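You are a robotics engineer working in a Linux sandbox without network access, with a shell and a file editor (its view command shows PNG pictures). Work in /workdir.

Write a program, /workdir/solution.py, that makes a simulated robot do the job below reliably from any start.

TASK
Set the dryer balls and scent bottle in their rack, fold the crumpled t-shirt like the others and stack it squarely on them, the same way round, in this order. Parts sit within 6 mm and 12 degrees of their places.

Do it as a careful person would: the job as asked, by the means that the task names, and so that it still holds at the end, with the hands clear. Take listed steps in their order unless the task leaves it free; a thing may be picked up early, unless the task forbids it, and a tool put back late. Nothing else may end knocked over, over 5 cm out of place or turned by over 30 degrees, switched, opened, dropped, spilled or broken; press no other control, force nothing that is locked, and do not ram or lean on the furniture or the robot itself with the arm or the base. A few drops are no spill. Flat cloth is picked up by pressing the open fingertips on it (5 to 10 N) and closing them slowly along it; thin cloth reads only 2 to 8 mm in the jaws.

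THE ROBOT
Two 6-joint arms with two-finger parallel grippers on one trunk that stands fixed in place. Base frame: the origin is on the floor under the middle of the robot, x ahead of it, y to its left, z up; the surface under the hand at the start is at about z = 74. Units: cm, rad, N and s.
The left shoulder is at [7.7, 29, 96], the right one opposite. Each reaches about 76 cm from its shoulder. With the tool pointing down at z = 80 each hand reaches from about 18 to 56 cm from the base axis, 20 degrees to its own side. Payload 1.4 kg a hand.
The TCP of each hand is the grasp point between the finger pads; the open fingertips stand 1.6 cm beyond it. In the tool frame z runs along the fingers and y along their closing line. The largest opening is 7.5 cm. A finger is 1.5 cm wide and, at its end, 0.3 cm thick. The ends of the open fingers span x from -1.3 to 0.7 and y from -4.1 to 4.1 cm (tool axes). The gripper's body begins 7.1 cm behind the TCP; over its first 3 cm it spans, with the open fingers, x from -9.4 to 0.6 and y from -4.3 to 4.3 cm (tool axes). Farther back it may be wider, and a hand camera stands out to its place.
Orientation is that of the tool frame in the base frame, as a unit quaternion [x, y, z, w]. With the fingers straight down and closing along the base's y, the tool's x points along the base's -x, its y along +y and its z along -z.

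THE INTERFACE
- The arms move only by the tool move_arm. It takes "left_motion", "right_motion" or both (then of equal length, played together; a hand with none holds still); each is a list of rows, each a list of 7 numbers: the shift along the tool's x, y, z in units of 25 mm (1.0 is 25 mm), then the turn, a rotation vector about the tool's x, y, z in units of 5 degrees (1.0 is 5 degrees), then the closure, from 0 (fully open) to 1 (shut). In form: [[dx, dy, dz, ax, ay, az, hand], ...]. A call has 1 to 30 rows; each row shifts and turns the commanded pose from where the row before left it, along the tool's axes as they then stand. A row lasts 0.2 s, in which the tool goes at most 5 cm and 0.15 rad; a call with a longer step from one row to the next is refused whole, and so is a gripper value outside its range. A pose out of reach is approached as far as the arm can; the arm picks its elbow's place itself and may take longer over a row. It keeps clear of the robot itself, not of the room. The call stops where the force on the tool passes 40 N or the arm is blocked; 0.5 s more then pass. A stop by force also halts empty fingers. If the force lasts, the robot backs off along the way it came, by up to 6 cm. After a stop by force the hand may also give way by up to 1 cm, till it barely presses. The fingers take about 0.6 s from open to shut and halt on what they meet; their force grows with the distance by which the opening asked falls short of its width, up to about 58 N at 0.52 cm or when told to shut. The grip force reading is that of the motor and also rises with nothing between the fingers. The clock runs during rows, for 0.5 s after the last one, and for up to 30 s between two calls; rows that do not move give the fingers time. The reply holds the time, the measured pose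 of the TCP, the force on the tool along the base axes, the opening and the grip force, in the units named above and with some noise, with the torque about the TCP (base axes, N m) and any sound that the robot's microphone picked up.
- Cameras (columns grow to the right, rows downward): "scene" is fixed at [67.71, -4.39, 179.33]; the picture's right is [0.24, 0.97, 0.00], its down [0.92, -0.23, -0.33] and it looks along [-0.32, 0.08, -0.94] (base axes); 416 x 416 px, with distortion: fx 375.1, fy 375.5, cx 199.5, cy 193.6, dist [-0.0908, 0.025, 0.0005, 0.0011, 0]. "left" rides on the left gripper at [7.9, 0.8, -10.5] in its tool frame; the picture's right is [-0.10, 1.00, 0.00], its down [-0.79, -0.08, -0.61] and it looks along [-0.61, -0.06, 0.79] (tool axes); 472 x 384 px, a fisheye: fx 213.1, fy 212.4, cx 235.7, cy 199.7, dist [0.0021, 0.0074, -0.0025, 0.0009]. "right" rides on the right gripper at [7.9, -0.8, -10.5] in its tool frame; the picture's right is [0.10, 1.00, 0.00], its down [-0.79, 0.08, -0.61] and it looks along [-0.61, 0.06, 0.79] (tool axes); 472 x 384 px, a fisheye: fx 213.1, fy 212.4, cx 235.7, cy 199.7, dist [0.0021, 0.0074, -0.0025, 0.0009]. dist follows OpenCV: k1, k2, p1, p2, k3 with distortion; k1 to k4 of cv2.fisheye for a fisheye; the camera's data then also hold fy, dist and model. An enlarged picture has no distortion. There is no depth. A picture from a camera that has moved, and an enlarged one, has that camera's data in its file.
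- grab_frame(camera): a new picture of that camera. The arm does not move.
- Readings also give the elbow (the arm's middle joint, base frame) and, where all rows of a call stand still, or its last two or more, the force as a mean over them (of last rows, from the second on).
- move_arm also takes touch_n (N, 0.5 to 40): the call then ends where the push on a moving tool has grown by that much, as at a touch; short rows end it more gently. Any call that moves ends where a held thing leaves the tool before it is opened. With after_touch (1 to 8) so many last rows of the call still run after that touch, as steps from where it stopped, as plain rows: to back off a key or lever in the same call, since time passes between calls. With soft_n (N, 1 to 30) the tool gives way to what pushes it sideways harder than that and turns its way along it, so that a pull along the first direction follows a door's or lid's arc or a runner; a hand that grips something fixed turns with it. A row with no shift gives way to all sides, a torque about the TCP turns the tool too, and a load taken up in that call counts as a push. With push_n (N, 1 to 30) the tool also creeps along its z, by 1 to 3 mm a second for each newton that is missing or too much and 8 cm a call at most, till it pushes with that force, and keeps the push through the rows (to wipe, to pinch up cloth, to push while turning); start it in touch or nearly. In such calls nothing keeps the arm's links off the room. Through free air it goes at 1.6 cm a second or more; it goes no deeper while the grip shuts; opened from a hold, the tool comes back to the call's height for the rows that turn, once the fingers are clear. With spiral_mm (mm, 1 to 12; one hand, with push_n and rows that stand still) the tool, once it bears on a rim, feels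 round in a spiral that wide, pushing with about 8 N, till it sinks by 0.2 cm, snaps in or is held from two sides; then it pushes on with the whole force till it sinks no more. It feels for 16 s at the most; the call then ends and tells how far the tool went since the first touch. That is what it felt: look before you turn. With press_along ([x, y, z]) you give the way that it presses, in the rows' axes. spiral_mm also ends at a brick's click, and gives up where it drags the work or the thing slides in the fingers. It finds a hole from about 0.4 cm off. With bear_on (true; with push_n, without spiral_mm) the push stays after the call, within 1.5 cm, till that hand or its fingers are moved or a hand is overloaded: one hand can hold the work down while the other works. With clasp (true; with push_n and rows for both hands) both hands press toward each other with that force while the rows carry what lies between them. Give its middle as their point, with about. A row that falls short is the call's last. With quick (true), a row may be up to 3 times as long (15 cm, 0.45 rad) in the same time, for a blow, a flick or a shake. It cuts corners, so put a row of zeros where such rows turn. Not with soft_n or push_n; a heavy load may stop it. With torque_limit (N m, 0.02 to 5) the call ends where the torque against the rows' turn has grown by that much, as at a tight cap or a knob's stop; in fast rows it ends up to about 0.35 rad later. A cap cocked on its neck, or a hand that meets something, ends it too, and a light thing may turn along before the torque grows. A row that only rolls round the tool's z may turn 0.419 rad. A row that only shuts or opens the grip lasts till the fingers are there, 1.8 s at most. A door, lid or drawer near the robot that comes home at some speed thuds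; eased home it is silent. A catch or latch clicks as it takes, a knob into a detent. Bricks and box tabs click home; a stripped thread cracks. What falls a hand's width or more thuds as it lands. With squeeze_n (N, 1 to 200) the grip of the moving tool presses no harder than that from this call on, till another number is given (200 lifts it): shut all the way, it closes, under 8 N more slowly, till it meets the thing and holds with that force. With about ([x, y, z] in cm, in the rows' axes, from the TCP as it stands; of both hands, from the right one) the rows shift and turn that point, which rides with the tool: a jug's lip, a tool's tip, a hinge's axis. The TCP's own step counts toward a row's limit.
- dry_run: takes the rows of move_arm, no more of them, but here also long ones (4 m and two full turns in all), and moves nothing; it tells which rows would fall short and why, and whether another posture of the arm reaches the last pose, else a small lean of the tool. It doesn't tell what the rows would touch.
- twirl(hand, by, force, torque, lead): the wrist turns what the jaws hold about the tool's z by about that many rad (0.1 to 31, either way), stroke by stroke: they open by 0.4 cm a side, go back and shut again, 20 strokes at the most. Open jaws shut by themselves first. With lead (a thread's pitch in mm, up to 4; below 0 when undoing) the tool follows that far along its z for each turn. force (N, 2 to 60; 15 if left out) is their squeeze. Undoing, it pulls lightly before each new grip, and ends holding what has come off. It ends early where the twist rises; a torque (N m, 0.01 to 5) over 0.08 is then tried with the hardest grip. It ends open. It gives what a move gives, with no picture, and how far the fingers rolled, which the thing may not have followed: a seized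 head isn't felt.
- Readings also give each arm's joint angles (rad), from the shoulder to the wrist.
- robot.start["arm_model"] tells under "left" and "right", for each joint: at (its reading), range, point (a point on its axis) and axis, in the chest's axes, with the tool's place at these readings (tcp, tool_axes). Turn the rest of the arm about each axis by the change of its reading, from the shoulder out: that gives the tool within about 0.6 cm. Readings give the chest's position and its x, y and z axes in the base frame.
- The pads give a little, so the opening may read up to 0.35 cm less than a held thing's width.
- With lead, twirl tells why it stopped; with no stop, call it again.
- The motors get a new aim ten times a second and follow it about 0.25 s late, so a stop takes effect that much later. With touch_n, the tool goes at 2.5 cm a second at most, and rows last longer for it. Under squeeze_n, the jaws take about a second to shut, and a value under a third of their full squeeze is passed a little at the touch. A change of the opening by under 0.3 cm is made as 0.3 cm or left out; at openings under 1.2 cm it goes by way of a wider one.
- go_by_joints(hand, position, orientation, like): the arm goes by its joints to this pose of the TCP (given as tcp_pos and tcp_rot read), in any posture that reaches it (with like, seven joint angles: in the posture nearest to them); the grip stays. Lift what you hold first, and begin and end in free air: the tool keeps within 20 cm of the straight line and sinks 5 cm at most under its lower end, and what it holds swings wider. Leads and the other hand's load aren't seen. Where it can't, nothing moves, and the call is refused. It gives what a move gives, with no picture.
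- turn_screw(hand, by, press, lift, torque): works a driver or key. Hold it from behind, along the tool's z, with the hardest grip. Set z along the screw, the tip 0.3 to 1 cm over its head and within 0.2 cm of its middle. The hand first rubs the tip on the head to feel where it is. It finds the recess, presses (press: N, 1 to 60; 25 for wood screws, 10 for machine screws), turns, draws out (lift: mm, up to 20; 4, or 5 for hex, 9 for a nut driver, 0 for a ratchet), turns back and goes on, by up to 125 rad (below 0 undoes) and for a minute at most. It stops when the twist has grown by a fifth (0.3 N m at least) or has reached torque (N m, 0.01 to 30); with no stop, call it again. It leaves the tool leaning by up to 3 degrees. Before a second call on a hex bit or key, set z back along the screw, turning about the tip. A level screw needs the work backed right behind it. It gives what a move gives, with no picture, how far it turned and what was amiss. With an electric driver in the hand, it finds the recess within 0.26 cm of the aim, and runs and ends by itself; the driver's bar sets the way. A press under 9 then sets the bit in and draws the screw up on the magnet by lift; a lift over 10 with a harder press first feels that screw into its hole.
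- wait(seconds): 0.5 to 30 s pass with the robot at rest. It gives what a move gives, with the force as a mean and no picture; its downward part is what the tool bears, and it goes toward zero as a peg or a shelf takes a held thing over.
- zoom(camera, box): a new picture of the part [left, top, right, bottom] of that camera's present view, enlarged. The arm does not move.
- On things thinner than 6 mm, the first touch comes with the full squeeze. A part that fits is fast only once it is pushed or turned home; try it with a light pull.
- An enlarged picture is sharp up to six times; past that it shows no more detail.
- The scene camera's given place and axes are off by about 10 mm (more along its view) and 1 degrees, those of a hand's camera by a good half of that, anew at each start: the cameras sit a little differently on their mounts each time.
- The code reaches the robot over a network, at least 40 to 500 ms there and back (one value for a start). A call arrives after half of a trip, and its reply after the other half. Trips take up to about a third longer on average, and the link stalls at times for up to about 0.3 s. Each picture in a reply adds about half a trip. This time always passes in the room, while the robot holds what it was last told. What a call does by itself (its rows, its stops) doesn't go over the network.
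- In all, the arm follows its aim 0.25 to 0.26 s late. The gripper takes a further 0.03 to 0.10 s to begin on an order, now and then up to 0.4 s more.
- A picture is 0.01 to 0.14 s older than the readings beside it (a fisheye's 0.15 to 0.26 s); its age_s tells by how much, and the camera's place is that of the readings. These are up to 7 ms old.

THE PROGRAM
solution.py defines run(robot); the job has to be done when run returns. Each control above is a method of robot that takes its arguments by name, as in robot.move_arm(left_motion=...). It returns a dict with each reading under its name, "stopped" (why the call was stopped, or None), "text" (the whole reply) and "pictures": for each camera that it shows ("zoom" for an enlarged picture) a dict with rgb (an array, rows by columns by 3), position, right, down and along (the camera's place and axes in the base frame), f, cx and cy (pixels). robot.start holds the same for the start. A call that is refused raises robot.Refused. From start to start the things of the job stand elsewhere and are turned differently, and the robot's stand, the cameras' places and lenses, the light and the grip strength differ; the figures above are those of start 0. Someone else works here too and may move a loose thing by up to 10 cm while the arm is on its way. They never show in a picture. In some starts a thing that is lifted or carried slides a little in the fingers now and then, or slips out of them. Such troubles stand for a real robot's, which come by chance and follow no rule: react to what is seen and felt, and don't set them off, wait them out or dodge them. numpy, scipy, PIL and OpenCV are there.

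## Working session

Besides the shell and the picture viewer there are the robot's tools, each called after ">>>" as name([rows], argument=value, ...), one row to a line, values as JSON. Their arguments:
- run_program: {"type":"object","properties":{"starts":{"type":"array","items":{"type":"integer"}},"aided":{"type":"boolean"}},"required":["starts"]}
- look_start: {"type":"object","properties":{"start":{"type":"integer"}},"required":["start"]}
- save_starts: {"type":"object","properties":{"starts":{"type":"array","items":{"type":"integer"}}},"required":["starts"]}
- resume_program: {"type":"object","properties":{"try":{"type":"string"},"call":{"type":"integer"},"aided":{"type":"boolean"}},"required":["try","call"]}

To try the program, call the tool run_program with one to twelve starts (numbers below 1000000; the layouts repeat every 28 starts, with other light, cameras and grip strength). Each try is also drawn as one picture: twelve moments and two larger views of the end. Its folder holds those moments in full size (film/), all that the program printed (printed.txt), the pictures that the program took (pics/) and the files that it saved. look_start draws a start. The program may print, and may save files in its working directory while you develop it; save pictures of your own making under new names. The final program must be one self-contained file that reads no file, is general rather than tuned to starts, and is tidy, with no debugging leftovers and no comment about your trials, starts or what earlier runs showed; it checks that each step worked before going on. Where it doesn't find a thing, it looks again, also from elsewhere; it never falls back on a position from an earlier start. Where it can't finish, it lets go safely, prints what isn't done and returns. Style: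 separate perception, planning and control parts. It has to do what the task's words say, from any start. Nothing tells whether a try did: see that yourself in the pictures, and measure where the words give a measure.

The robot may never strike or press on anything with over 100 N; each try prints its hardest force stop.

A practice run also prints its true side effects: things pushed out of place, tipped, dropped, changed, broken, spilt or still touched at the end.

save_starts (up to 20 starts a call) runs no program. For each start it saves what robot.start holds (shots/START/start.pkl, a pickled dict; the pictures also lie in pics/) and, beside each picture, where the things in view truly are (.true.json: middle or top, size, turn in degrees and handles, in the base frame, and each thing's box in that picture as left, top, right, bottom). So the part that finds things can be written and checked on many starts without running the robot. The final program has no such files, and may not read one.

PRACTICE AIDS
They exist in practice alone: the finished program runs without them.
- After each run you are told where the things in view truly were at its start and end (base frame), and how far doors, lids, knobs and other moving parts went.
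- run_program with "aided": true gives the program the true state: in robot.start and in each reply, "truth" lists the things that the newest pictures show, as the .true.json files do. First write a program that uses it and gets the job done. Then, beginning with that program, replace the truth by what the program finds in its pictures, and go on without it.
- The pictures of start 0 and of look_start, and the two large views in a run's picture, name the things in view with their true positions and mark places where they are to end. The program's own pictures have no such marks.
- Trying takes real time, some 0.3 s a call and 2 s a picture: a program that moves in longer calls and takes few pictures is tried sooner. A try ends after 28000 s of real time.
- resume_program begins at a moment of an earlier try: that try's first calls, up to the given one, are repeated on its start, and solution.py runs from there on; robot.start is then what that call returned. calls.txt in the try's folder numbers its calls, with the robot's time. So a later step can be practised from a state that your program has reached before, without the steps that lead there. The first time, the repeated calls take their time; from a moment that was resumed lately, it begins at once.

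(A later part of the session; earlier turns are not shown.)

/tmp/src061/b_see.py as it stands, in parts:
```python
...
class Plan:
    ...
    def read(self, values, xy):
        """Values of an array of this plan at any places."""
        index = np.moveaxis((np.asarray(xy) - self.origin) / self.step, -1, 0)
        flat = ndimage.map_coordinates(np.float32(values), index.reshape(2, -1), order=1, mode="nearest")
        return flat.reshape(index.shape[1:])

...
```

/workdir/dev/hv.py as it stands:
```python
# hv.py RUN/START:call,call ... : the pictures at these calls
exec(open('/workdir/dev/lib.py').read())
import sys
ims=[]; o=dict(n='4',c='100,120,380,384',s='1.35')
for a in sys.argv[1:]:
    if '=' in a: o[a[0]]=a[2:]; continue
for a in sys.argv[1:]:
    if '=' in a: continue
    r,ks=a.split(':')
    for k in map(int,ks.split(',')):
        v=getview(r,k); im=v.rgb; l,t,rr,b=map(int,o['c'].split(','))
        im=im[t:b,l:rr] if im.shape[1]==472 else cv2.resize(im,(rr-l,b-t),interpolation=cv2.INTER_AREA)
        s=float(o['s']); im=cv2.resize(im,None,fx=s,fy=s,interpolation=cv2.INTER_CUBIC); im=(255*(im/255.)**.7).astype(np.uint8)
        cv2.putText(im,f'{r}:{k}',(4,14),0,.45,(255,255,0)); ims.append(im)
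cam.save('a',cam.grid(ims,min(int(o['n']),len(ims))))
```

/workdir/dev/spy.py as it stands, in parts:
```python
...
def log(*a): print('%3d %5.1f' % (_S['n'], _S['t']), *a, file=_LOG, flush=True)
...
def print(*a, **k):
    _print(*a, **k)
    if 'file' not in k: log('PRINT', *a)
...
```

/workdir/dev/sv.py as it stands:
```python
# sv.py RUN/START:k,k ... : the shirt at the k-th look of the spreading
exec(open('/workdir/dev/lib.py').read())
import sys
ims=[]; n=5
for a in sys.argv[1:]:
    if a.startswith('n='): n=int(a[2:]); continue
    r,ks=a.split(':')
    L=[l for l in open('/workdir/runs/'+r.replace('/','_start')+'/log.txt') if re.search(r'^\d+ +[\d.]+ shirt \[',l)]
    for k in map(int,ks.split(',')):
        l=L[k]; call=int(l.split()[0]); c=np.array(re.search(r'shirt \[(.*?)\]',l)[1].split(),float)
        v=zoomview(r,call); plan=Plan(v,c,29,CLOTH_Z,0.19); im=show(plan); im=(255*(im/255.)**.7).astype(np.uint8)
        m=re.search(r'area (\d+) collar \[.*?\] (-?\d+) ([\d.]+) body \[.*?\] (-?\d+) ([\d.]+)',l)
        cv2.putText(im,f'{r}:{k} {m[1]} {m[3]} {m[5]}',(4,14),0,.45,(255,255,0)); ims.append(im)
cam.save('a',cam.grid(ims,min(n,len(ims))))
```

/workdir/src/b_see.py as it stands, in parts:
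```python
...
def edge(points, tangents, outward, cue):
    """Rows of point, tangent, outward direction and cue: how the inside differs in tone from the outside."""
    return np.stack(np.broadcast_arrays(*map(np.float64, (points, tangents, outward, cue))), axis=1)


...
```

```bash
cd /workdir && cat src/f_control.py src/a_head.py
```

```text
# ----------------------------------------------------------------------------------------------
# Control
# ----------------------------------------------------------------------------------------------

FULL_OPENING = 7.5


class Arms:
    """Moves the hands. The rows of move_arm are relative, so it keeps track of the commanded poses."""

    def __init__(self, robot):
        self.robot, self.reading = robot, robot.start
        self.aim = {hand: self.pose(hand) for hand in SIDE}
        self.closure = {hand: 0.0 for hand in SIDE}
        self.unsure = set(SIDE)

    def pose(self, hand):
        return Pose(np.array(self.reading[hand + "_tcp_pos"]), Rotation.from_quat(self.reading[hand + "_tcp_rot"]).as_matrix())

    def opening(self, hand):
        return self.reading[hand + "_opening"]

    def load(self, hand):
        """The upward push on the hand, in N."""
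        return self.reading[hand + "_ft_force"][2]

    def lag(self, hand):
        """How far the hand stays above its commanded height."""
        return self.pose(hand).pos[2] - self.aim[hand].pos[2]

    def _motions(self, rows):
        return {hand + "_motion": [[*map(float, row), self.closure[hand]] for row in rows[hand]] for hand in rows}

    def keep_apart(self, paths, margin):
        """Whether the robot lets the two hands follow these paths together, even if each strays by margin toward the other."""
        steps = [dict(self.aim)]
        for leg in passage(self.aim, {hand: path[0] for hand, path in paths.items()}):
            steps += [{**steps[-1], **dict(zip(leg, row))} for row in list(zip(*leg.values()))[2:-1]]
        steps += [dict(zip(SIDE, drawn_together(left, right, margin))) for left, right in zip(paths["left"], paths["right"])]
        reply = self.robot.dry_run(**self._motions({hand: rows_between([step[hand] for step in steps])[:30] for hand in SIDE}))
        if "other arm" in reply["text"]: log('   dry', '%.1f' % min(map(arm_gap, *paths.values())), reply["text"][:100])  #D
        return "other arm" not in reply["text"]

    def _send(self, rows, **options):
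        self.reading = self.robot.move_arm(**self._motions(rows), **options)
        if self.reading["stopped"]:
            log('   !! STOP', self.reading["stopped"], {h: self.pose(h).pos for h in rows})  #D
            self.aim.update({hand: self.pose(hand) for hand in rows})
            self.unsure.update(rows)

    def _short_row(self):
        """The number of the row that fell short of its pose in the last call, or None."""
        notes = [value for name, value in self.reading.items() if "out of reach" in name]
        if notes: log('   !! SHORT', {k: v for k, v in self.reading.items() if "out of reach" in k}, {h: self.pose(h).pos for h in SIDE})  #D
        return min((int(number) for note in notes for number in re.findall(r"\d+", note)[:1]), default=None)

    def _off_stand(self, hand, pose):
        return shifted(pose, (np.clip(finger_overlap(pose, FULL_OPENING * (1 - self.closure[hand])), 0.0, 1.5), 0.0, 0.0))

    def move(self, paths, step=4.5):
        """Leads the hands along their paths, in step with each other. A stiff joint may block an arm; it then starts anew."""
        tracks, hitches = weave(self.aim, paths, step), 0
        while min(map(len, tracks.values())) > 1:
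            parts = {hand: [self.aim[hand]] + [self._off_stand(hand, pose) for pose in track[1:31]] for hand, track in tracks.items()}
            self._send({hand: rows_between(part) for hand, part in parts.items()})
            stop = self.reading["stopped"]
            if stop and ("blocked" not in stop or hitches == 2):
                raise Trouble("the arm was " + stop.split(";")[0])
            if stop:
                if all(length(self.aim[hand].pos - paths[hand][-1].pos) < 1.5 for hand in paths):
                    return
                row, hitches = int(re.findall(r"\d+", stop)[0]), hitches + 1
                tracks = weave(self.aim, {hand: track[row:] for hand, track in tracks.items()}, step)
                continue
            short = self._short_row()
            self.aim.update({hand: part[min(short or 30, len(part) - 1)] for hand, part in parts.items()})
            if short:
                self.unsure.update(parts)
                raise Trouble("the arm fell short of a pose")
            tracks = {hand: track[30:] for hand, track in tracks.items()}

    def shift(self, shifts, step=3.0):
        self.move({hand: [shifted(self.aim[hand], shift)] for hand, shift in shifts.items()}, step)

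    def travel(self, goals, height=SAFE_Z):
        for paths in passage(self.aim, goals, height):
            self.move(paths)

    def settle(self, places, tolerance=0.3, tries=3, axes=(1, 1, 1)):
        """Moves the command on till the soft arms have truly brought their TCPs to the places."""
        for _ in range(tries):
            errors = {hand: (place - self.pose(hand).pos) * axes for hand, place in places.items()}
            errors = {hand: error for hand, error in errors.items() if length(error) > tolerance}
            if errors:
                self.shift({hand: error * min(1.0, 4.0 / length(error)) for hand, error in errors.items()})

    def press(self, hands, height, most):
        """Lowers the hands, which have just come down to about this height over the table, till they bear on it, by most N or so.

        A far arm is softer, so it takes longer steps, and its hand would slide outward."""
        stretches = {hand: stretch(hand, self.aim[hand].pos) for hand in hands}
        self.shift({hand: at(np.interp(far, (45.0, 66.0), (0.0, -0.8)) * unit(bearing(hand, self.aim[hand].pos)),
                             np.interp(far, (36.0, 48.0), (0.35, -0.3)) - height) for hand, far in stretches.items()}, 0.6)
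        full = {hand: np.interp(far, (30.0, 40.0, 54.0), (0.5, 0.7, 1.1)) for hand, far in stretches.items()}
        steps = dict(full)
        story = {hand: ['%.1f/%.0f' % (self.lag(hand), self.load(hand))] for hand in hands}  #D
        for _ in range(7):
            before = {hand: self.pose(hand).pos[2] for hand in steps}
            self.shift({hand: -step * UP for hand, step in steps.items()}, 1.2)
            sinks = {hand: before[hand] - self.pose(hand).pos[2] > 0.45 * step for hand, step in steps.items()}
            for hand in steps: story[hand].append('%.1f/%.0f%s' % (self.lag(hand), self.load(hand), 's' * int(sinks[hand])))  #D
            lacks = {hand: max(1.55 * full[hand] - self.lag(hand), 0.5 * sinks[hand]) for hand in steps
                     if self.load(hand) < most + 3.0 * sinks[hand]}
            steps = {hand: np.clip(lack, 0.3, full[hand]) for hand, lack in lacks.items() if lack > 0.15}
            if not steps:
                break
        log('   press', {h: 'r%.0f ' % stretches[h] + ' '.join(story[h]) for h in hands})  #D

    def plan_opening(self, hands, opening):
        """Has the fingers go to this opening with the next move."""
        self.closure.update({hand: round(1 - opening / FULL_OPENING, 3) for hand in hands})

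    def set_opening(self, hands, opening, **options):
        self.plan_opening(hands, opening)
        self._send({hand: np.zeros((1, 6)) for hand in hands}, **options)

    def shut(self, hands, force):
        """A stop by force halts the fingers and eases the push, so they are then shut once more."""
        self.set_opening(hands, 0.0, squeeze_n=force)
        if self.reading["stopped"]:
            self.set_opening(hands, 0.0, squeeze_n=force)

    def let_go_gently(self):
        """Lowers whatever a hand holds till it touches something, and opens."""
        for hand in SIDE:
            if self.closure[hand] == 1:
                for _ in range(4):
                    track = [raised(self.aim[hand], -1.2 * row) for row in range(11)]
                    self.aim[hand] = track[-1]
                    self._send({hand: rows_between(track)}, touch_n=15.0)
                    if self.reading["stopped"] or self._short_row():
                        break
                self.set_opening([hand], self.opening(hand) + 2.0)

    def park(self, hands=tuple(SIDE)):
        """Takes the hands out of the way and out of the scene camera's view: together, or else one after the other."""
        for group in (hands, *([hand] for hand in hands)):
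            away = {hand: park_pose(hand) for hand in group if length(self.aim[hand].pos - park_pose(hand).pos) > 0.5}
            try:
                if away:
                    self.travel(away)
            except Trouble as trouble:
                print(f"Clearing the table: {trouble}.")
        low = {hand: (SAFE_Z + 5.0 - self.aim[hand].pos[2]) * UP for hand in self.unsure & set(hands) if self.aim[hand].pos[2] < SAFE_Z + 4.0}
        if low:
            with contextlib.suppress(Trouble):
                self.shift(low)
        for hand in self.unsure & set(hands):
            pose = park_pose(hand)
            try:
                self.reading = self.robot.go_by_joints(hand=hand, position=pose.pos.tolist(),
                                                       orientation=Rotation.from_matrix(pose.rot).as_quat().tolist(),
                                                       like=list(self.reading[hand + "_joint angles"]))
            except self.robot.Refused as refusal:
                print(f"Clearing the table: {refusal}.")
            else:
                self.aim[hand] = pose
                self.unsure.discard(hand)


"""Rack the dryer balls and the scent bottle, fold the t-shirt and stack it on the pile.

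The file has five parts: geometry, perception, planning, control and the job itself.
Lengths are in cm and angles in degrees, in the robot's base frame, unless a name says otherwise.
"""
import contextlib
import itertools
import math
import re
import time
from collections import namedtuple

import cv2
import numpy as np
from scipy import ndimage
from scipy.optimize import least_squares
from scipy.spatial.transform import Rotation

SIDE = {"left": 1.0, "right": -1.0}
OTHER = {"left": "right", "right": "left"}
TABLE_Z = 74.0
UP = np.array([0.0, 0.0, 1.0])

BALL_RADIUS = 2.6
BALL_Z = TABLE_Z + BALL_RADIUS
SEATED_BALL_Z = TABLE_Z + 3.5
BOTTLE_RADIUS, BOTTLE_HEIGHT = 1.2, 6.4
CAP_RADIUS, CAP_FOOT = 0.9, 4.7

RACK_SIZE = (13.2, 24.4)
RACK_Z = TABLE_Z + 1.8
SEATS = np.array([(u, v) for v in (-8.8, -2.1, 4.6) for u in (-3.4, 3.4)])
SEAT_RADIUS = 2.0
SOCKET = np.array([0.0, 10.2])
SOCKET_RADIUS, SOCKET_DEPTH = 1.35, 1.3

PILE_SIZE = (22.9, 18.9)
PILE_Z = TABLE_Z + 4.2


class Trouble(Exception):
    """A step did not work out."""


class Spoiled(Exception):
    """The shirt does not lie as it should, and has to be spread out anew."""


# ----------------------------------------------------------------------------------------------
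# Geometry
# ----------------------------------------------------------------------------------------------

def unit(angle):
    return np.array([math.cos(math.radians(angle)), math.sin(math.radians(angle))])


def angle_of(vector):
    return math.degrees(math.atan2(vector[1], vector[0]))


def wrap(angle, period=360.0):
    return (angle + period / 2) % period - period / 2


def length(vector):
    return np.linalg.norm(vector, axis=-1)


def first(items):
    return items[0]


def last(items):
    return items[-1]


def at(xy, z):
    """Points of the plane, raised to the height z."""
    xy = np.asarray(xy, float)[..., :2]
    return np.concatenate([xy, np.broadcast_to(z, xy.shape[:-1])[..., None]], axis=-1)


class Frame:
    """A place and a heading on the table."""

    def __init__(self, origin, heading):
        self.origin, self.heading = np.array(origin[:2], float), float(heading)
        self.axes = np.array([unit(heading), unit(heading + 90)])

    def world(self, local):
        return self.origin + np.asarray(local, float) @ self.axes

    def local(self, world):
        return (np.asarray(world, float)[..., :2] - self.origin) @ self.axes.T

    def distance(self, world, size):
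        """Signed distance of points from the rectangle of this size round the origin."""
        beyond = np.abs(self.local(world)) - np.array(size) / 2
        return length(np.maximum(beyond, 0)) + np.minimum(beyond.max(axis=-1), 0)


def turn_about(vector):
    """The rotation matrix of a rotation vector in rad."""
    return cv2.Rodrigues(np.asarray(vector, float))[0]


def attitude(yaw, lean=(0.0, 0.0)):
    """A hand pointing down, closing along yaw + 90, its fingers leaning toward the vector lean."""
    c, s = unit(yaw)
    upright = np.array([[-c, -s, 0.0], [-s, c, 0.0], [0.0, 0.0, -1.0]])
    return turn_about(np.radians([lean[1], -lean[0], 0.0])) @ upright


def yaw_and_lean(rot):
    """The inverse of attitude."""
    fingers = rot[:, 2]
    lean = unit(angle_of(fingers)) * math.degrees(math.acos(min(1.0, max(-1.0, -fingers[2]))))
    upright = turn_about(np.radians([-lean[1], lean[0], 0.0])) @ rot
    return angle_of(-upright[:, 0]), lean


Pose = namedtuple("Pose", "pos rot")

JOINT_LOW = (-2.583, -1.536, 0.5, -1.536, 0.035, -2.059)
JOINT_HIGH = (3.019, 2.059, 3.054, 1.536, 3.107, 2.059)
UPPER_ARM, FOREARM, WRIST_LINK, ELBOW_BEND = 26.4, 25.225, 7.4, 0.2402
WRIST = np.array([-4.4, 0.0, -16.63])
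FINGERTIP, HAND_CAMERA = np.array([-0.3, 0.0, 1.6]), np.array([7.9, 0.0, -10.5])


def arm_base(hand):
    return np.array([6.0, 30.0 * SIDE[hand]])


def bearing(hand, point):
    return angle_of(np.asarray(point)[:2] - arm_base(hand))


def stretch(hand, point):
    """How far a point lies from the arm's upright axis."""
    return length(np.asarray(point)[..., :2] - arm_base(hand))


def joints(hand, pose):
    """The joint angles (rad) that give this pose, or None if it is too far."""
    side = SIDE[hand]
    wx, wy, wz = (pose.pos + pose.rot @ WRIST - (6.0, 30.0 * side, 96.0)).tolist()
    swing = math.atan2(wy, wx)
    c, s = math.cos(swing), math.sin(swing)
    (xx, yx, zx), (xy, yy, zy), (_, _, zz) = pose.rot.tolist()
    pitch = math.atan2(zx * c + zy * s, zz) % (2 * math.pi)
    out = math.hypot(wx, wy) - 2.0 - WRIST_LINK * math.sin(pitch)
    up = wz - WRIST_LINK * math.cos(pitch)
    cosine = (out ** 2 + up ** 2 - UPPER_ARM ** 2 - FOREARM ** 2) / (2 * UPPER_ARM * FOREARM)
    if abs(cosine) >= 1:
        return None
    bend = math.acos(cosine)
    shoulder = math.atan2(out, up) - math.atan2(FOREARM * math.sin(bend), UPPER_ARM + FOREARM * cosine)
    elbow = bend + ELBOW_BEND
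    sway = math.asin(max(-1.0, min(1.0, zy * c - zx * s)))
    roll = math.atan2(xy * c - xx * s, yy * c - yx * s)
    return -side * swing, shoulder, elbow, pitch - shoulder - elbow, math.pi / 2 + side * sway, -side * roll


def body_gap(pose):
    """The free space between a hand and the robot's stand, trunk and shoulders."""
    centres, radii = hand_balls(pose)
    x, y, z = centres.T
    stand = np.maximum(x - 18.3, np.maximum(z - 86.3, np.abs(y) - 44.0)) + STAND_ALLOWANCES
    trunk = np.maximum(x - np.interp(z, (94.0, 99.0), (10.0, 14.5)), np.abs(y) - 20.0)
    shoulder = np.hypot(x - 7.7, np.abs(y) - 30.0) - 6.0 + np.maximum(z - 99.0, 0.0)
    return (np.minimum(np.minimum(stand, trunk), shoulder) - radii).min()


def finger_overlap(pose, opening):
    """How far the fingertips come closer to the robot's stand than it allows; above it, they may."""
    tips = pose.pos + np.array([(x, side * (opening / 2 + 0.4), 1.6) for x in (-1.3, 0.7) for side in (-1, 1)]) @ pose.rot.T
    return (16.9 - tips[:, 0]).max() - max(0.0, tips[:, 2].min() - 87.0) / 2 - max(0.0, abs(pose.pos[1]) - 48.0) / 2


def reachable(hand, pose, margin=0.06):
    """Whether the arm can take this pose, clear of its joints' ends and of the robot's body."""
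    angles = joints(hand, pose)
    if angles is None or not all(lo + margin < q < hi - margin for lo, q, hi in zip(JOINT_LOW, angles, JOINT_HIGH)):
        return False
    return pose.pos[0] > 38.0 or body_gap(pose) > 25.0 * margin


HAND_BALLS = np.array([  # x, y, z in the tool frame and radius of the balls that fill a hand
    (-1.5, 0.0, -3.5, 2.0), (-1.5, -3.0, -8.5, 2.2), (-1.5, 3.0, -8.5, 2.2), (-7.2, -2.2, -8.8, 2.2),
    (-7.2, 2.2, -8.8, 2.2), (-4.4, 0.0, -11.0, 4.6), (-4.4, 0.0, -16.6, 5.0), (8.2, 0.0, -10.8, 2.0),
    (3.5, 0.0, -13.5, 1.2)])
STAND_ALLOWANCES = np.array([1.4, 0.0, 0.0, 0.0, 0.0, 0.0, 0.0, 1.2, 0.0])  # the fingers and the camera may pass closer
HAND_CORNERS = np.array([  # the same for the parts of a hand that stand out most
    (2.2, -3.8, 0.6, 1.4), (2.2, 3.8, 0.6, 1.4), (-7.7, -2.1, -3.8, 0.7), (-7.7, 2.1, -3.8, 0.7), (0.9, -6.4, -6.0, 0.5), (0.9, 6.4, -6.0, 0.5),
    (-8.6, -5.4, -6.5, 1.2), (-8.6, 5.4, -6.5, 1.2), (-4.7, 0.0, -8.0, 2.0), (3.4, 0.0, -12.4, 0.7), (9.7, 0.0, -12.5, 0.5), (7.6, 0.0, -14.0, 0.3)])
ARM_RADII = np.array([3.65, 3.45, 5.0, 5.0, 4.5, 4.5, 4.5, 5.0])


def hand_balls(pose, balls=HAND_BALLS):
    return pose.pos + balls[:, :3] @ pose.rot.T, balls[:, 3]


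def arm_balls(hand, pose, balls=HAND_BALLS):
    """Centres and radii of balls that cover the hand, the wrist and the forearm."""
    centres, radii = hand_balls(pose, balls)
    swing, shoulder, elbow, wrist = (joints(hand, pose) or (-SIDE[hand] * math.radians(bearing(hand, pose.pos)), 1.4, 0.3, 0.0))[:4]
    out, pitch = at(unit(math.degrees(-SIDE[hand] * swing)), 0.0), shoulder + elbow + wrist
    joint = at(arm_base(hand), 96.0) + 2.0 * out + UPPER_ARM * (math.sin(shoulder) * out + math.cos(shoulder) * UP)
    middle, down = pose.pos + pose.rot @ WRIST, math.sin(pitch) * out + math.cos(pitch) * UP
    motor = middle - 6.5 * (math.cos(pitch) * out - math.sin(pitch) * UP)
    forearm = joint + np.outer((0.93, 0.7, 0.47, 0.23, 0.0), middle - WRIST_LINK * down - joint)
    return np.vstack([centres, motor, middle, middle - 6.3 * down, forearm]), np.append(radii, ARM_RADII)


def arm_gap(left, right):
    """The free space between the two arms at these poses."""
    (a, ra), (b, rb) = arm_balls("left", left, HAND_CORNERS), arm_balls("right", right, HAND_CORNERS)
    return (length(a[:, None] - b) - ra[:, None] - rb).min()


def drawn_together(left, right, by):
    """The two poses, each moved by so much along the line between the arms' nearest parts."""
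    (a, ra), (b, rb) = arm_balls("left", left, HAND_CORNERS), arm_balls("right", right, HAND_CORNERS)
    i, j = np.unravel_index((length(a[:, None] - b) - ra[:, None] - rb).argmin(), (len(a), len(b)))
    way = by * (b[j] - a[i]) / length(b[j] - a[i])
    return Pose(left.pos + way, left.rot), Pose(right.pos - way, right.rot)
```

```bash
cd /workdir && for s in 4 14 23 17; do echo "== $s"; grep -B7 "STOP.*force" runs/062_start$s/log.txt | sed -E 's/array\(//g; s/\]\),/]/g; s/ +/ /g; s/np.float64//g; s/the force on the tool passed its limit at 40 N \(the readings are from after the stop\); the commanded pose is now the measured one//; s/'"'"'//g' | grep -v "tug\|sight" | cut -c1-190; done | head -60
```

```text
== 4
587 864.0 miss right [ 0.2 -0.3 0. ] 1.00 z 74.1
588 867.3 shut [0.02, 0.27]
595 874.0 press {left: r33 -0.0/2 -0.0/4s 0.1/5s 0.7/13}
596 874.0 miss left [-0.3 -0. 0. ] 1.00 z 73.2
597 876.7 shut [0.0]
604 883.6 press {left: r33 -0.0/3 -0.0/1s 0.4/12 0.9/19}
605 883.6 miss left [ 0.1 0.3 -0. ] 1.00 z 73.3
606 885.4 !! STOP stopped in row 1 (left hand):  {left: [28. , 6. , 74.8])}
--
672 994.0 press {left: r41 0.6/2 0.9/5s 1.3/4, right: r53 4.2/4 5.2/10}
673 994.0 miss left [-0.1 -0.2 -0. ] 0.87 z 73.6
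674 994.0 miss right [-0.6 -0.8 -0. ] 0.80 z 74.5
682 1003.4 press {right: r53 3.3/2 3.1/1s 3.1/2s 3.5/4}
683 1003.4 miss right [-0.4 -0.3 0. ] 1.00 z 74.6
684 1005.9 shut [0.25, 0.11]
685 1009.2 !! STOP stopped in row 14 (right hand):  {left: [ 40.8, 10.3, 109.8] right: [ 44.9, -11.1, 111.7])}
== 14
573 940.4 PRINT Spreading the shirt: the right hand holds no cloth.
578 947.6 shirt [54.2 1.9] area 1286 collar [75.3 -1.4] 170 0.34 body [32.9 2.2] 360 0.71 False TRUE c [53.1 2.8 74.7] open 0.83 neck [36.4 3.4 74.2] top 76.9 wall 2432
579 947.6 gap 14.7 margin 1.3
579 947.6 hold hips long
579 947.6 pinch {left: ([68.6, 17.1] -2, 38, 0.6), right: ([ 68.1, -12.6] -8, 41, 0.2)}
583 957.8 !! STOP stopped in row 2 (left hand):  {left: [70.7, 17.7, 76.9] right: [ 71.4, -10.8, 78. ])}
== 23
== 17
822 1175.3 dry -1.4 left hand would fall short: row 10 (row 10: the arm would meet the other arm; short by 1.3 cm and 0.
822 1175.3 passage [-0.1, -0.8, 2.6] enough 2.3
823 1175.3 gap -0.3 margin 0.6
823 1175.3 hold hem long
823 1175.3 pinch {left: ([69.9, 17.8] -14, 41, -0.9), right: ([51.2, 16.2] 39, 41, -0.4)}
827 1186.6 !! STOP stopped in row 2 (left hand):  {left: [73. , 17.9, 77.4] right: [50.7, 16.4, 77.8])}
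--
911 1248.3 gap 2.9 margin 1.7
911 1248.3 pinch {left: ([ 37.2, -13.3] -46, 38, 0.4), right: ([ 63.5, -21.7] 0, 24, 0.8)}
917 1263.2 press {left: r53 1.9/8 2.9/12, right: r58 1.0/2 1.8/4}
918 1263.2 miss left [-0. 0.1 -0. ] 1.00 z 74.8
919 1263.2 miss right [0.3 0.1 0. ] 1.00 z 73.7
920 1266.2 !! STOP stopped in row 1 (left hand):  {left: [ 36.9, -14.6, 76.6] right: [ 63.1, -21.4, 75.4])}
--
1045 1485.4 press {left: r33 0.3/2 0.3/2s 0.4/4s 0.9/8, right: r32 0.3/2 0.7/10}
1046 1485.4 miss left [ 0. -0.3 -0. ] 1.00 z 74.4
1047 1485.4 miss right [ 0.3 -0.8 -0. ] 1.00 z 73.5
1053 1493.0 press {right: r32 0.2/3 0.2/2s 0.3/4s 0.7/14}
1054 1493.0 miss right [ 0. -0.4 -0. ] 1.00 z 73.4
1055 1494.7 !! STOP stopped in row 1 (right hand):  {left: [29.1, 5.7, 76.5] right: [29.6, -8. , 75.2])}
```

```bash
cd /workdir && cat > dev/t64.py <<'EOF'
import sys,re,glob,numpy as np
R=[]
for run in sys.argv[1:]:
  for d in sorted(glob.glob(f'/workdir/runs/{run}_start*')):
    prev=None
    for k,l in enumerate(l for l in open(d+'/log.txt') if re.search(r'^\d+ +[\d.]+ shirt \[',l)):
        m=re.search(r'area (\d+) collar \[(.*?)\] (-?\d+) ([\d.]+) body \[(.*?)\] (-?\d+) ([\d.]+) (\w+).*neck \[(.*?)\]',l)
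        if not m or l.split()[1]==prev: continue
        prev=l.split()[1]; a=lambda s:np.array(s.split(),float)[:2]; n=a(m[9])
        R.append((d[14:].replace('_start','/')+':%d'%k,int(m[1]),float(m[4]),np.linalg.norm(a(m[2])-n),float(m[7]),np.linalg.norm(a(m[5])-n),np.linalg.norm(a(m[2])-a(m[5]))))
print(len(R))
for lo,hi in ((0,.6),(.6,.8),(.8,1.),(1.,1.2),(1.2,1.35),(1.35,1.6)):
    r=[x for x in R if lo<=x[4]<hi]; print('misfit',lo,hi,len(r),'body err>6: %d'%sum(x[5]>6 for x in r),'>15: %d'%sum(x[5]>15 for x in r))
print('accepted collars that are wrong or disagree with a good body')
for x in R:
    if x[1]>600 and x[2]<0.225 and (x[3]>3.5 or (x[4]<1 and x[6]>3)): print(x[0],x[1],'doubt %.2f err %.1f misfit %.2f err %.1f apart %.1f'%x[2:])
print('good body, collar doubtful')
for x in R:
    if x[4]<0.8 and x[2]>=0.225: print(x[0],x[1],'doubt %.2f err %.1f misfit %.2f err %.1f apart %.1f'%x[2:])
EOF
python dev/t64.py 058 059 060 061 062
```

```text
487
misfit 0 0.6 57 body err>6: 1 >15: 0
misfit 0.6 0.8 43 body err>6: 3 >15: 0
misfit 0.8 1.0 40 body err>6: 7 >15: 1
misfit 1.0 1.2 37 body err>6: 12 >15: 3
misfit 1.2 1.35 29 body err>6: 5 >15: 0
misfit 1.35 1.6 38 body err>6: 28 >15: 13
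accepted collars that are wrong or disagree with a good body
060/13:15 1143 doubt 0.10 err 4.0 misfit 1.25 err 7.6 apart 8.5
060/2:12 1388 doubt 0.05 err 0.9 misfit 0.74 err 3.2 apart 3.6
060/20:15 1116 doubt 0.21 err 4.5 misfit 1.18 err 35.6 apart 40.1
060/22:10 1206 doubt 0.21 err 4.0 misfit 1.15 err 5.4 apart 2.0
060/22:11 1135 doubt 0.12 err 1.6 misfit 0.94 err 7.8 apart 8.1
060/5:5 1383 doubt 0.19 err 3.8 misfit 0.80 err 3.8 apart 2.5
060/5:6 1232 doubt 0.16 err 3.8 misfit 0.85 err 4.7 apart 1.8
060/5:8 1346 doubt 0.18 err 4.3 misfit 0.75 err 4.9 apart 1.6
060/5:13 1266 doubt 0.14 err 3.9 misfit 0.91 err 3.3 apart 1.8
060/5:15 1244 doubt 0.11 err 3.6 misfit 0.78 err 3.3 apart 1.4
061/13:4 1146 doubt 0.12 err 0.9 misfit 0.87 err 10.7 apart 10.6
061/13:7 1148 doubt 0.22 err 13.5 misfit 0.86 err 5.0 apart 17.4
061/27:15 1157 doubt 0.19 err 4.0 misfit 1.11 err 4.8 apart 3.8
062/1:7 787 doubt 0.21 err 21.4 misfit 2.23 err 40.3 apart 19.8
062/1:8 787 doubt 0.21 err 21.4 misfit 2.23 err 40.3 apart 19.7
062/1:9 787 doubt 0.21 err 21.4 misfit 2.23 err 40.3 apart 19.7
062/11:6 1214 doubt 0.10 err 0.5 misfit 0.85 err 8.5 apart 8.1
062/12:6 1215 doubt 0.08 err 1.3 misfit 0.90 err 5.1 apart 5.8
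062/19:22 1246 doubt 0.11 err 1.2 misfit 0.57 err 8.1 apart 7.9
062/23:16 1380 doubt 0.22 err 8.4 misfit 0.53 err 1.3 apart 7.5
062/26:7 1178 doubt 0.12 err 2.4 misfit 0.66 err 4.7 apart 5.2
good body, collar doubtful
060/13:9 1244 doubt 0.39 err 29.9 misfit 0.74 err 2.4 apart 32.3
060/18:5 1256 doubt 0.35 err 36.8 misfit 0.46 err 2.8 apart 39.6
060/2:8 1295 doubt 0.25 err 2.0 misfit 0.77 err 2.0 apart 0.4
060/20:16 1334 doubt 0.32 err 41.5 misfit 0.60 err 2.5 apart 43.9
060/5:9 1265 doubt 0.28 err 28.2 misfit 0.75 err 6.0 apart 28.8
060/5:10 1265 doubt 0.28 err 28.2 misfit 0.69 err 5.4 apart 29.3
060/5:11 1266 doubt 0.30 err 28.1 misfit 0.74 err 6.0 apart 28.6
061/11:5 1278 doubt 0.27 err 15.2 misfit 0.52 err 4.2 apart 17.6
061/11:7 1214 doubt 0.29 err 3.5 misfit 0.62 err 1.0 apart 2.4
061/11:16 1278 doubt 0.36 err 34.0 misfit 0.75 err 2.5 apart 32.7
061/13:3 1325 doubt 0.27 err 44.1 misfit 0.68 err 4.2 apart 43.4
061/13:22 1178 doubt 0.40 err 40.3 misfit 0.62 err 6.2 apart 40.4
061/13:23 1242 doubt 0.34 err 38.6 misfit 0.63 err 5.2 apart 35.3
061/13:25 1337 doubt 0.30 err 14.8 misfit 0.35 err 3.0 apart 17.8
061/13:26 1238 doubt 0.34 err 40.1 misfit 0.59 err 3.2 apart 40.4
061/15:9 1172 doubt 0.30 err 7.2 misfit 0.47 err 0.8 apart 7.4
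061/15:11 1271 doubt 0.35 err 2.2 misfit 0.48 err 1.3 apart 1.2
061/27:9 1333 doubt 0.36 err 42.6 misfit 0.50 err 1.7 apart 44.1
062/14:17 1280 doubt 0.33 err 38.7 misfit 0.69 err 3.8 apart 42.2
062/14:18 1286 doubt 0.34 err 39.2 misfit 0.71 err 3.7 apart 42.6
062/14:19 1288 doubt 0.36 err 39.2 misfit 0.72 err 3.6 apart 42.5
062/14:20 1300 doubt 0.33 err 39.2 misfit 0.65 err 4.1 apart 43.2
062/14:22 1188 doubt 0.38 err 33.2 misfit 0.70 err 2.4 apart 35.0
062/17:119 1287 doubt 0.36 err 13.9 misfit 0.71 err 4.1 apart 12.2
062/26:10 1178 doubt 0.23 err 3.5 misfit 0.74 err 1.4 apart 3.5
062/27:10 1261 doubt 0.25 err 43.2 misfit 0.78 err 2.7 apart 42.9
062/4:6 1281 doubt 0.33 err 27.2 misfit 0.66 err 5.6 apart 30.0
062/6:2 1374 doubt 0.32 err 2.1 misfit 0.71 err 4.5 apart 2.6
```

```bash
cd /workdir && cat dev/t52.py | head -30; python - <<'EOF'
import re,glob,collections
st=collections.defaultdict(list)
for run in ('061','062'):
  for d in sorted(glob.glob(f'/workdir/runs/{run}_start*')):
    L=open(d+'/log.txt').read().splitlines()
    for i,l in enumerate(L):
        if ' half [' not in l: continue
        j=next((j for j in range(i+1,min(i+25,len(L))) if ' pinch {' in L[j] or ' half [' in L[j]),None)
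        if j is None or ' half [' in L[j]: continue
        p=re.findall(r"'(\w+)': \(array\(\[(.*?)\]\), (-?\d+), (-?\d+)",L[j]); sh=[]
        for k in range(j+1,len(L)):
            if ' shut [' in L[k]: sh.append(L[k].split('shut ')[1])
            if 'carried' in L[k] or 'PRINT' in L[k]: break
        print(d[14:].replace('_start','/'),' '.join('%s(%s) %s %s'%(h[0],re.sub(' +',' ',s.strip()),y,t) for h,s,y,t in p),*sh)
EOF
```

```text
import re,glob,sys
for f in sorted(glob.glob('/workdir/runs/0[56][0-9]_start*/log.txt')):
    if int(f.split('/')[3][:3])<57: continue
    L=open(f).read().splitlines()
    for i,l in enumerate(L):
        if re.search(r' half \[',l):
            j=next((j for j in range(i+1,min(i+14,len(L))) if "pinch {'left'" in L[j]),None)
            if j is None or any(' half [' in L[k] for k in range(i+1,j)): continue
            p=re.findall(r'array\(\[ *([-\d.]+) *, *([-\d.]+) *\]\), (-?\d+), (-?\d+)',L[j])
            out=[]
            for k in range(j+1,len(L)):
                m=L[k]
                if 'carried' in m or 'PRINT' in m: break
                if 'press' in m: out.append('/'.join(a+'F'+b for a,b in re.findall(r'lag ([-\d.]+) F (-?\d+)',m)))
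                if 'STOP' in m: out.append('STOP')
                if 'shut' in m: out.append(m.split('shut')[1].strip())
            print(f.split('/')[3].replace('_start','/').ljust(7),' '.join('(%s,%s) %s t%s'%q for q in p).ljust(52),' '.join(out))
061/10 l(31. , 1.1) 260 38 r(30. , -11.6) 270 -24
061/10 l(30.8, 1.) 260 38 r(29.8, -11.8) 270 -24 [0.22, 0.22]
061/11 l(27.7, -0.6) 261 31 r(28.7, -14.8) 281 -24 [0.09, 0.22] [0.32]
061/12 l(33.3, 1.2) 262 31 r(33.4, -12.2) 272 -24 [0.38, 0.21]
061/15 l(33. , -18.5) 274 31 r(37.3, -30.8) 294 -24 [0.0, 0.2] [0.25]
061/16 l(33.3, -17.5) 271 31 r(35.9, -30.4) 281 -24 [0.02, 0.22] [0.26]
061/2 l(28.9, -17.7) 277 31 r(32.8, -31.1) 287 -24 [0.0, 0.25] [0.4]
061/21 l(34.3, 5.6) 80 -24 r(34.2, -7.3) 100 38 [0.0, 0.0] [0.25, 0.23]
061/25 l(26.9, 4.6) 259 38 r(27.2, -6.9) 279 -24 [0.0, 0.05] [1.98, 1.93] [2.0, 1.96]
061/25 l(24.3, 4.5) 69 -38 r(26.1, -7.7) 99 38 [2.07, 0.67] [0.0] [0.0]
061/25 l(24.4, 4.8) 239 38 r(25.3, -6.5) 289 -24 [1.7, 0.0] [0.35, 0.16]
061/25 l(36.4, -25.5) 313 41 r(50.1, -28.9) 343 24 [0.23, 0.0]
061/25 l(35.9, -26.2) 313 41 r(49.6, -29.4) 373 24 [0.25, 0.0]
061/27 l(28.1, -10.7) 263 31 r(28.7, -24.1) 273 -24 [1.43, 1.5]
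061/5 l(30.1, -28.6) 300 38 r(36.4, -40.1) 300 -31 [0.14, 0.22]
061/8 l(28.9, -10.4) 272 38 r(31.3, -22.2) 282 -24 [0.0, 0.0] [0.0, 0.22] [0.38]
062/1 l(34.8, 5.2) 265 31 r(36.6, -7.9) 275 -24 [0.0, 0.26] [0.36]
062/1 l(33.6, 4.5) 264 31 r(35.7, -8.2) 284 -24 [0.2, 0.33]
062/11 l(26.6, -0.9) 257 31 r(26.3, -15.) 277 -24 [0.18, 0.16]
062/11 l(25.3, -3.4) 251 38 r(26.5, -16.7) 281 -24 [0.2, 0.25]
062/12 l(33. , 1.5) 263 38 r(34.5, -11.) 283 -24 [0.04, 0.32] [0.42]
062/12 l(34.5, 2.5) 259 31 r(34.3, -10.6) 269 -24 [0.27, 0.23]
062/14 l(34.8, 9.2) 75 -24 r(33.2, -3.) 95 38 [0.2, 0.19]
062/14 l(34.3, 7.6) 257 31 r(34.8, -6.1) 277 -24 [0.29, 0.24]
062/17 l(29.9, 5.9) 75 -24 r(28. , -6.5) 95 38 [0.19, 0.0] [0.34]
062/17 l(29.4, 5.4) 72 -24 r(28.7, -7.3) 92 38 [0.22, 0.25]
062/19 l(29.8, -6.8) 272 38 r(32.3, -19.) 282 -24 [0.17, 0.27]
062/23 l(28.7, -3.6) 267 38 r(32. , -15.6) 287 -24 [0.29, 0.24]
062/23 l(31.2, 5.7) 74 -24 r(29.2, -7.1) 94 31 [0.36, 0.2]
062/25 l(29.9, 5.6) 75 -24 r(29., -8.) 95 31 [0.05, 0.18] [0.23]
062/25 l(28.2, 5.4) 260 31 r(29.2, -8.2) 280 -24 [0.0, 0.39]
062/25 l(28.4, 5.7) 270 38 r(29.1, -8.1) 290 -24 [0.18, 0.32]
062/26 l(29.7, 2.9) 264 31 r(31.5, -10.2) 284 -24 [0.26, 0.26]
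062/26 l(30.3, 3.5) 261 31 r(29.4, -10.3) 271 -24 [0.37, 0.33]
062/27 l(28.9, -11.) 258 38 r(28.2, -23.6) 268 -24 [0.2, 0.18]
062/27 l(26.5, -12.) 265 38 r(28.3, -24.) 285 -24 [0.22, 0.29]
062/4 l(27.4, 4.9) 262 38 r(28.5, -7.1) 282 -24 [0.07, 0.22] [0.29]
062/4 l(27.3, 4.4) 260 38 r(28.3, -7.4) 280 -24 [0.0, 0.11] [0.0] [0.0]
062/4 l(27.4, 4.2) 270 38 r(29. , -7.4) 280 -31 [0.02, 0.27] [0.0] [0.18]
062/6 l(28.7, -17.8) 279 31 r(33.9, -30.6) 299 -24 [0.0, 0.2] [0.34]
```

```bash
cd /workdir && python dev/hv.py 062/4:537,544,554,563,586,596,605 062/25:747 c=130,130,350,330 s=1.7 n=4
```

```text
(no output)
```

View /workdir/view/a.png

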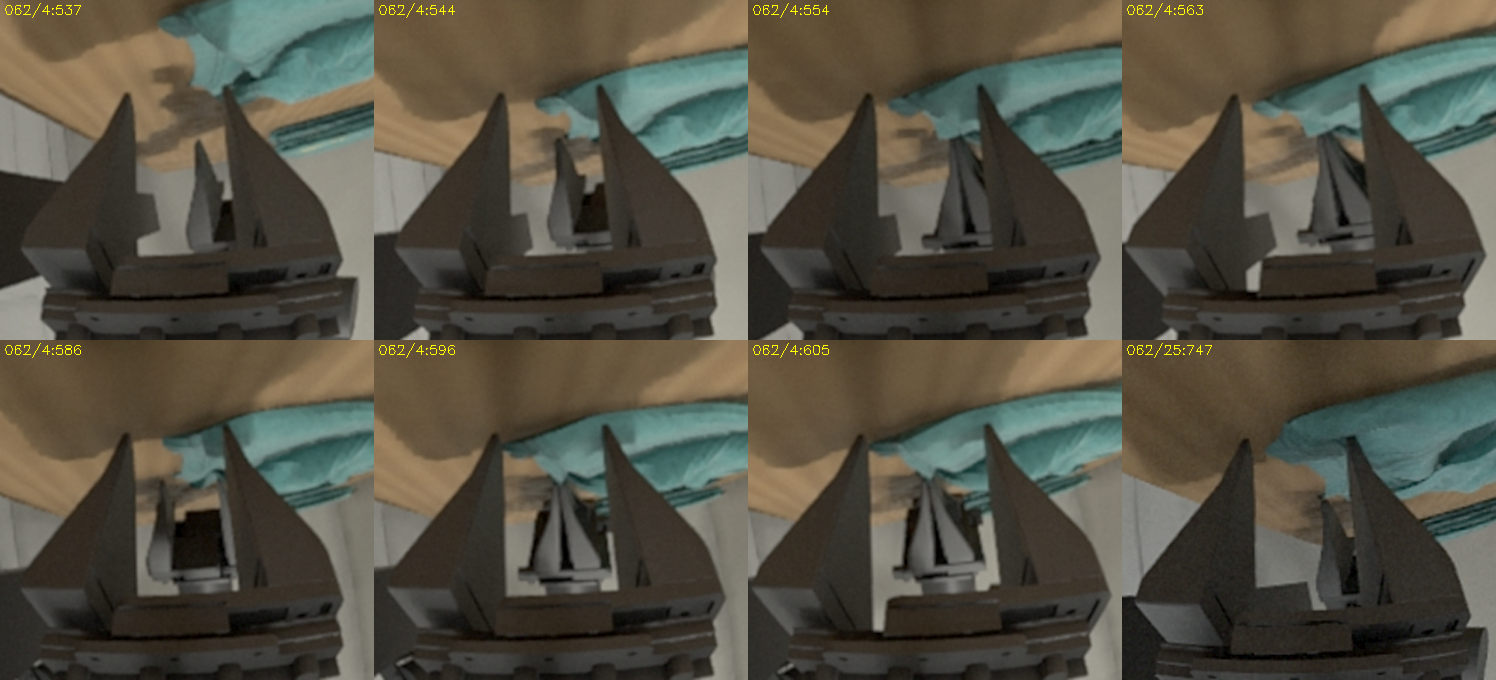

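```bash
cd /workdir && sed -i 's/plan=Plan(v,c,29,CLOTH_Z,0.19)/plan=Plan(v,c,29,CLOTH_Z,1.0\/(0.75*7.5\/1 if n>5 else 0.75*7.5*5\/n*1.0))/' dev/sv.py && python dev/sv.py 062/4:5,6,7,8 062/14:16,17,20,21 062/6:1,2,3,4 n=4
```

```text
(no output)
```

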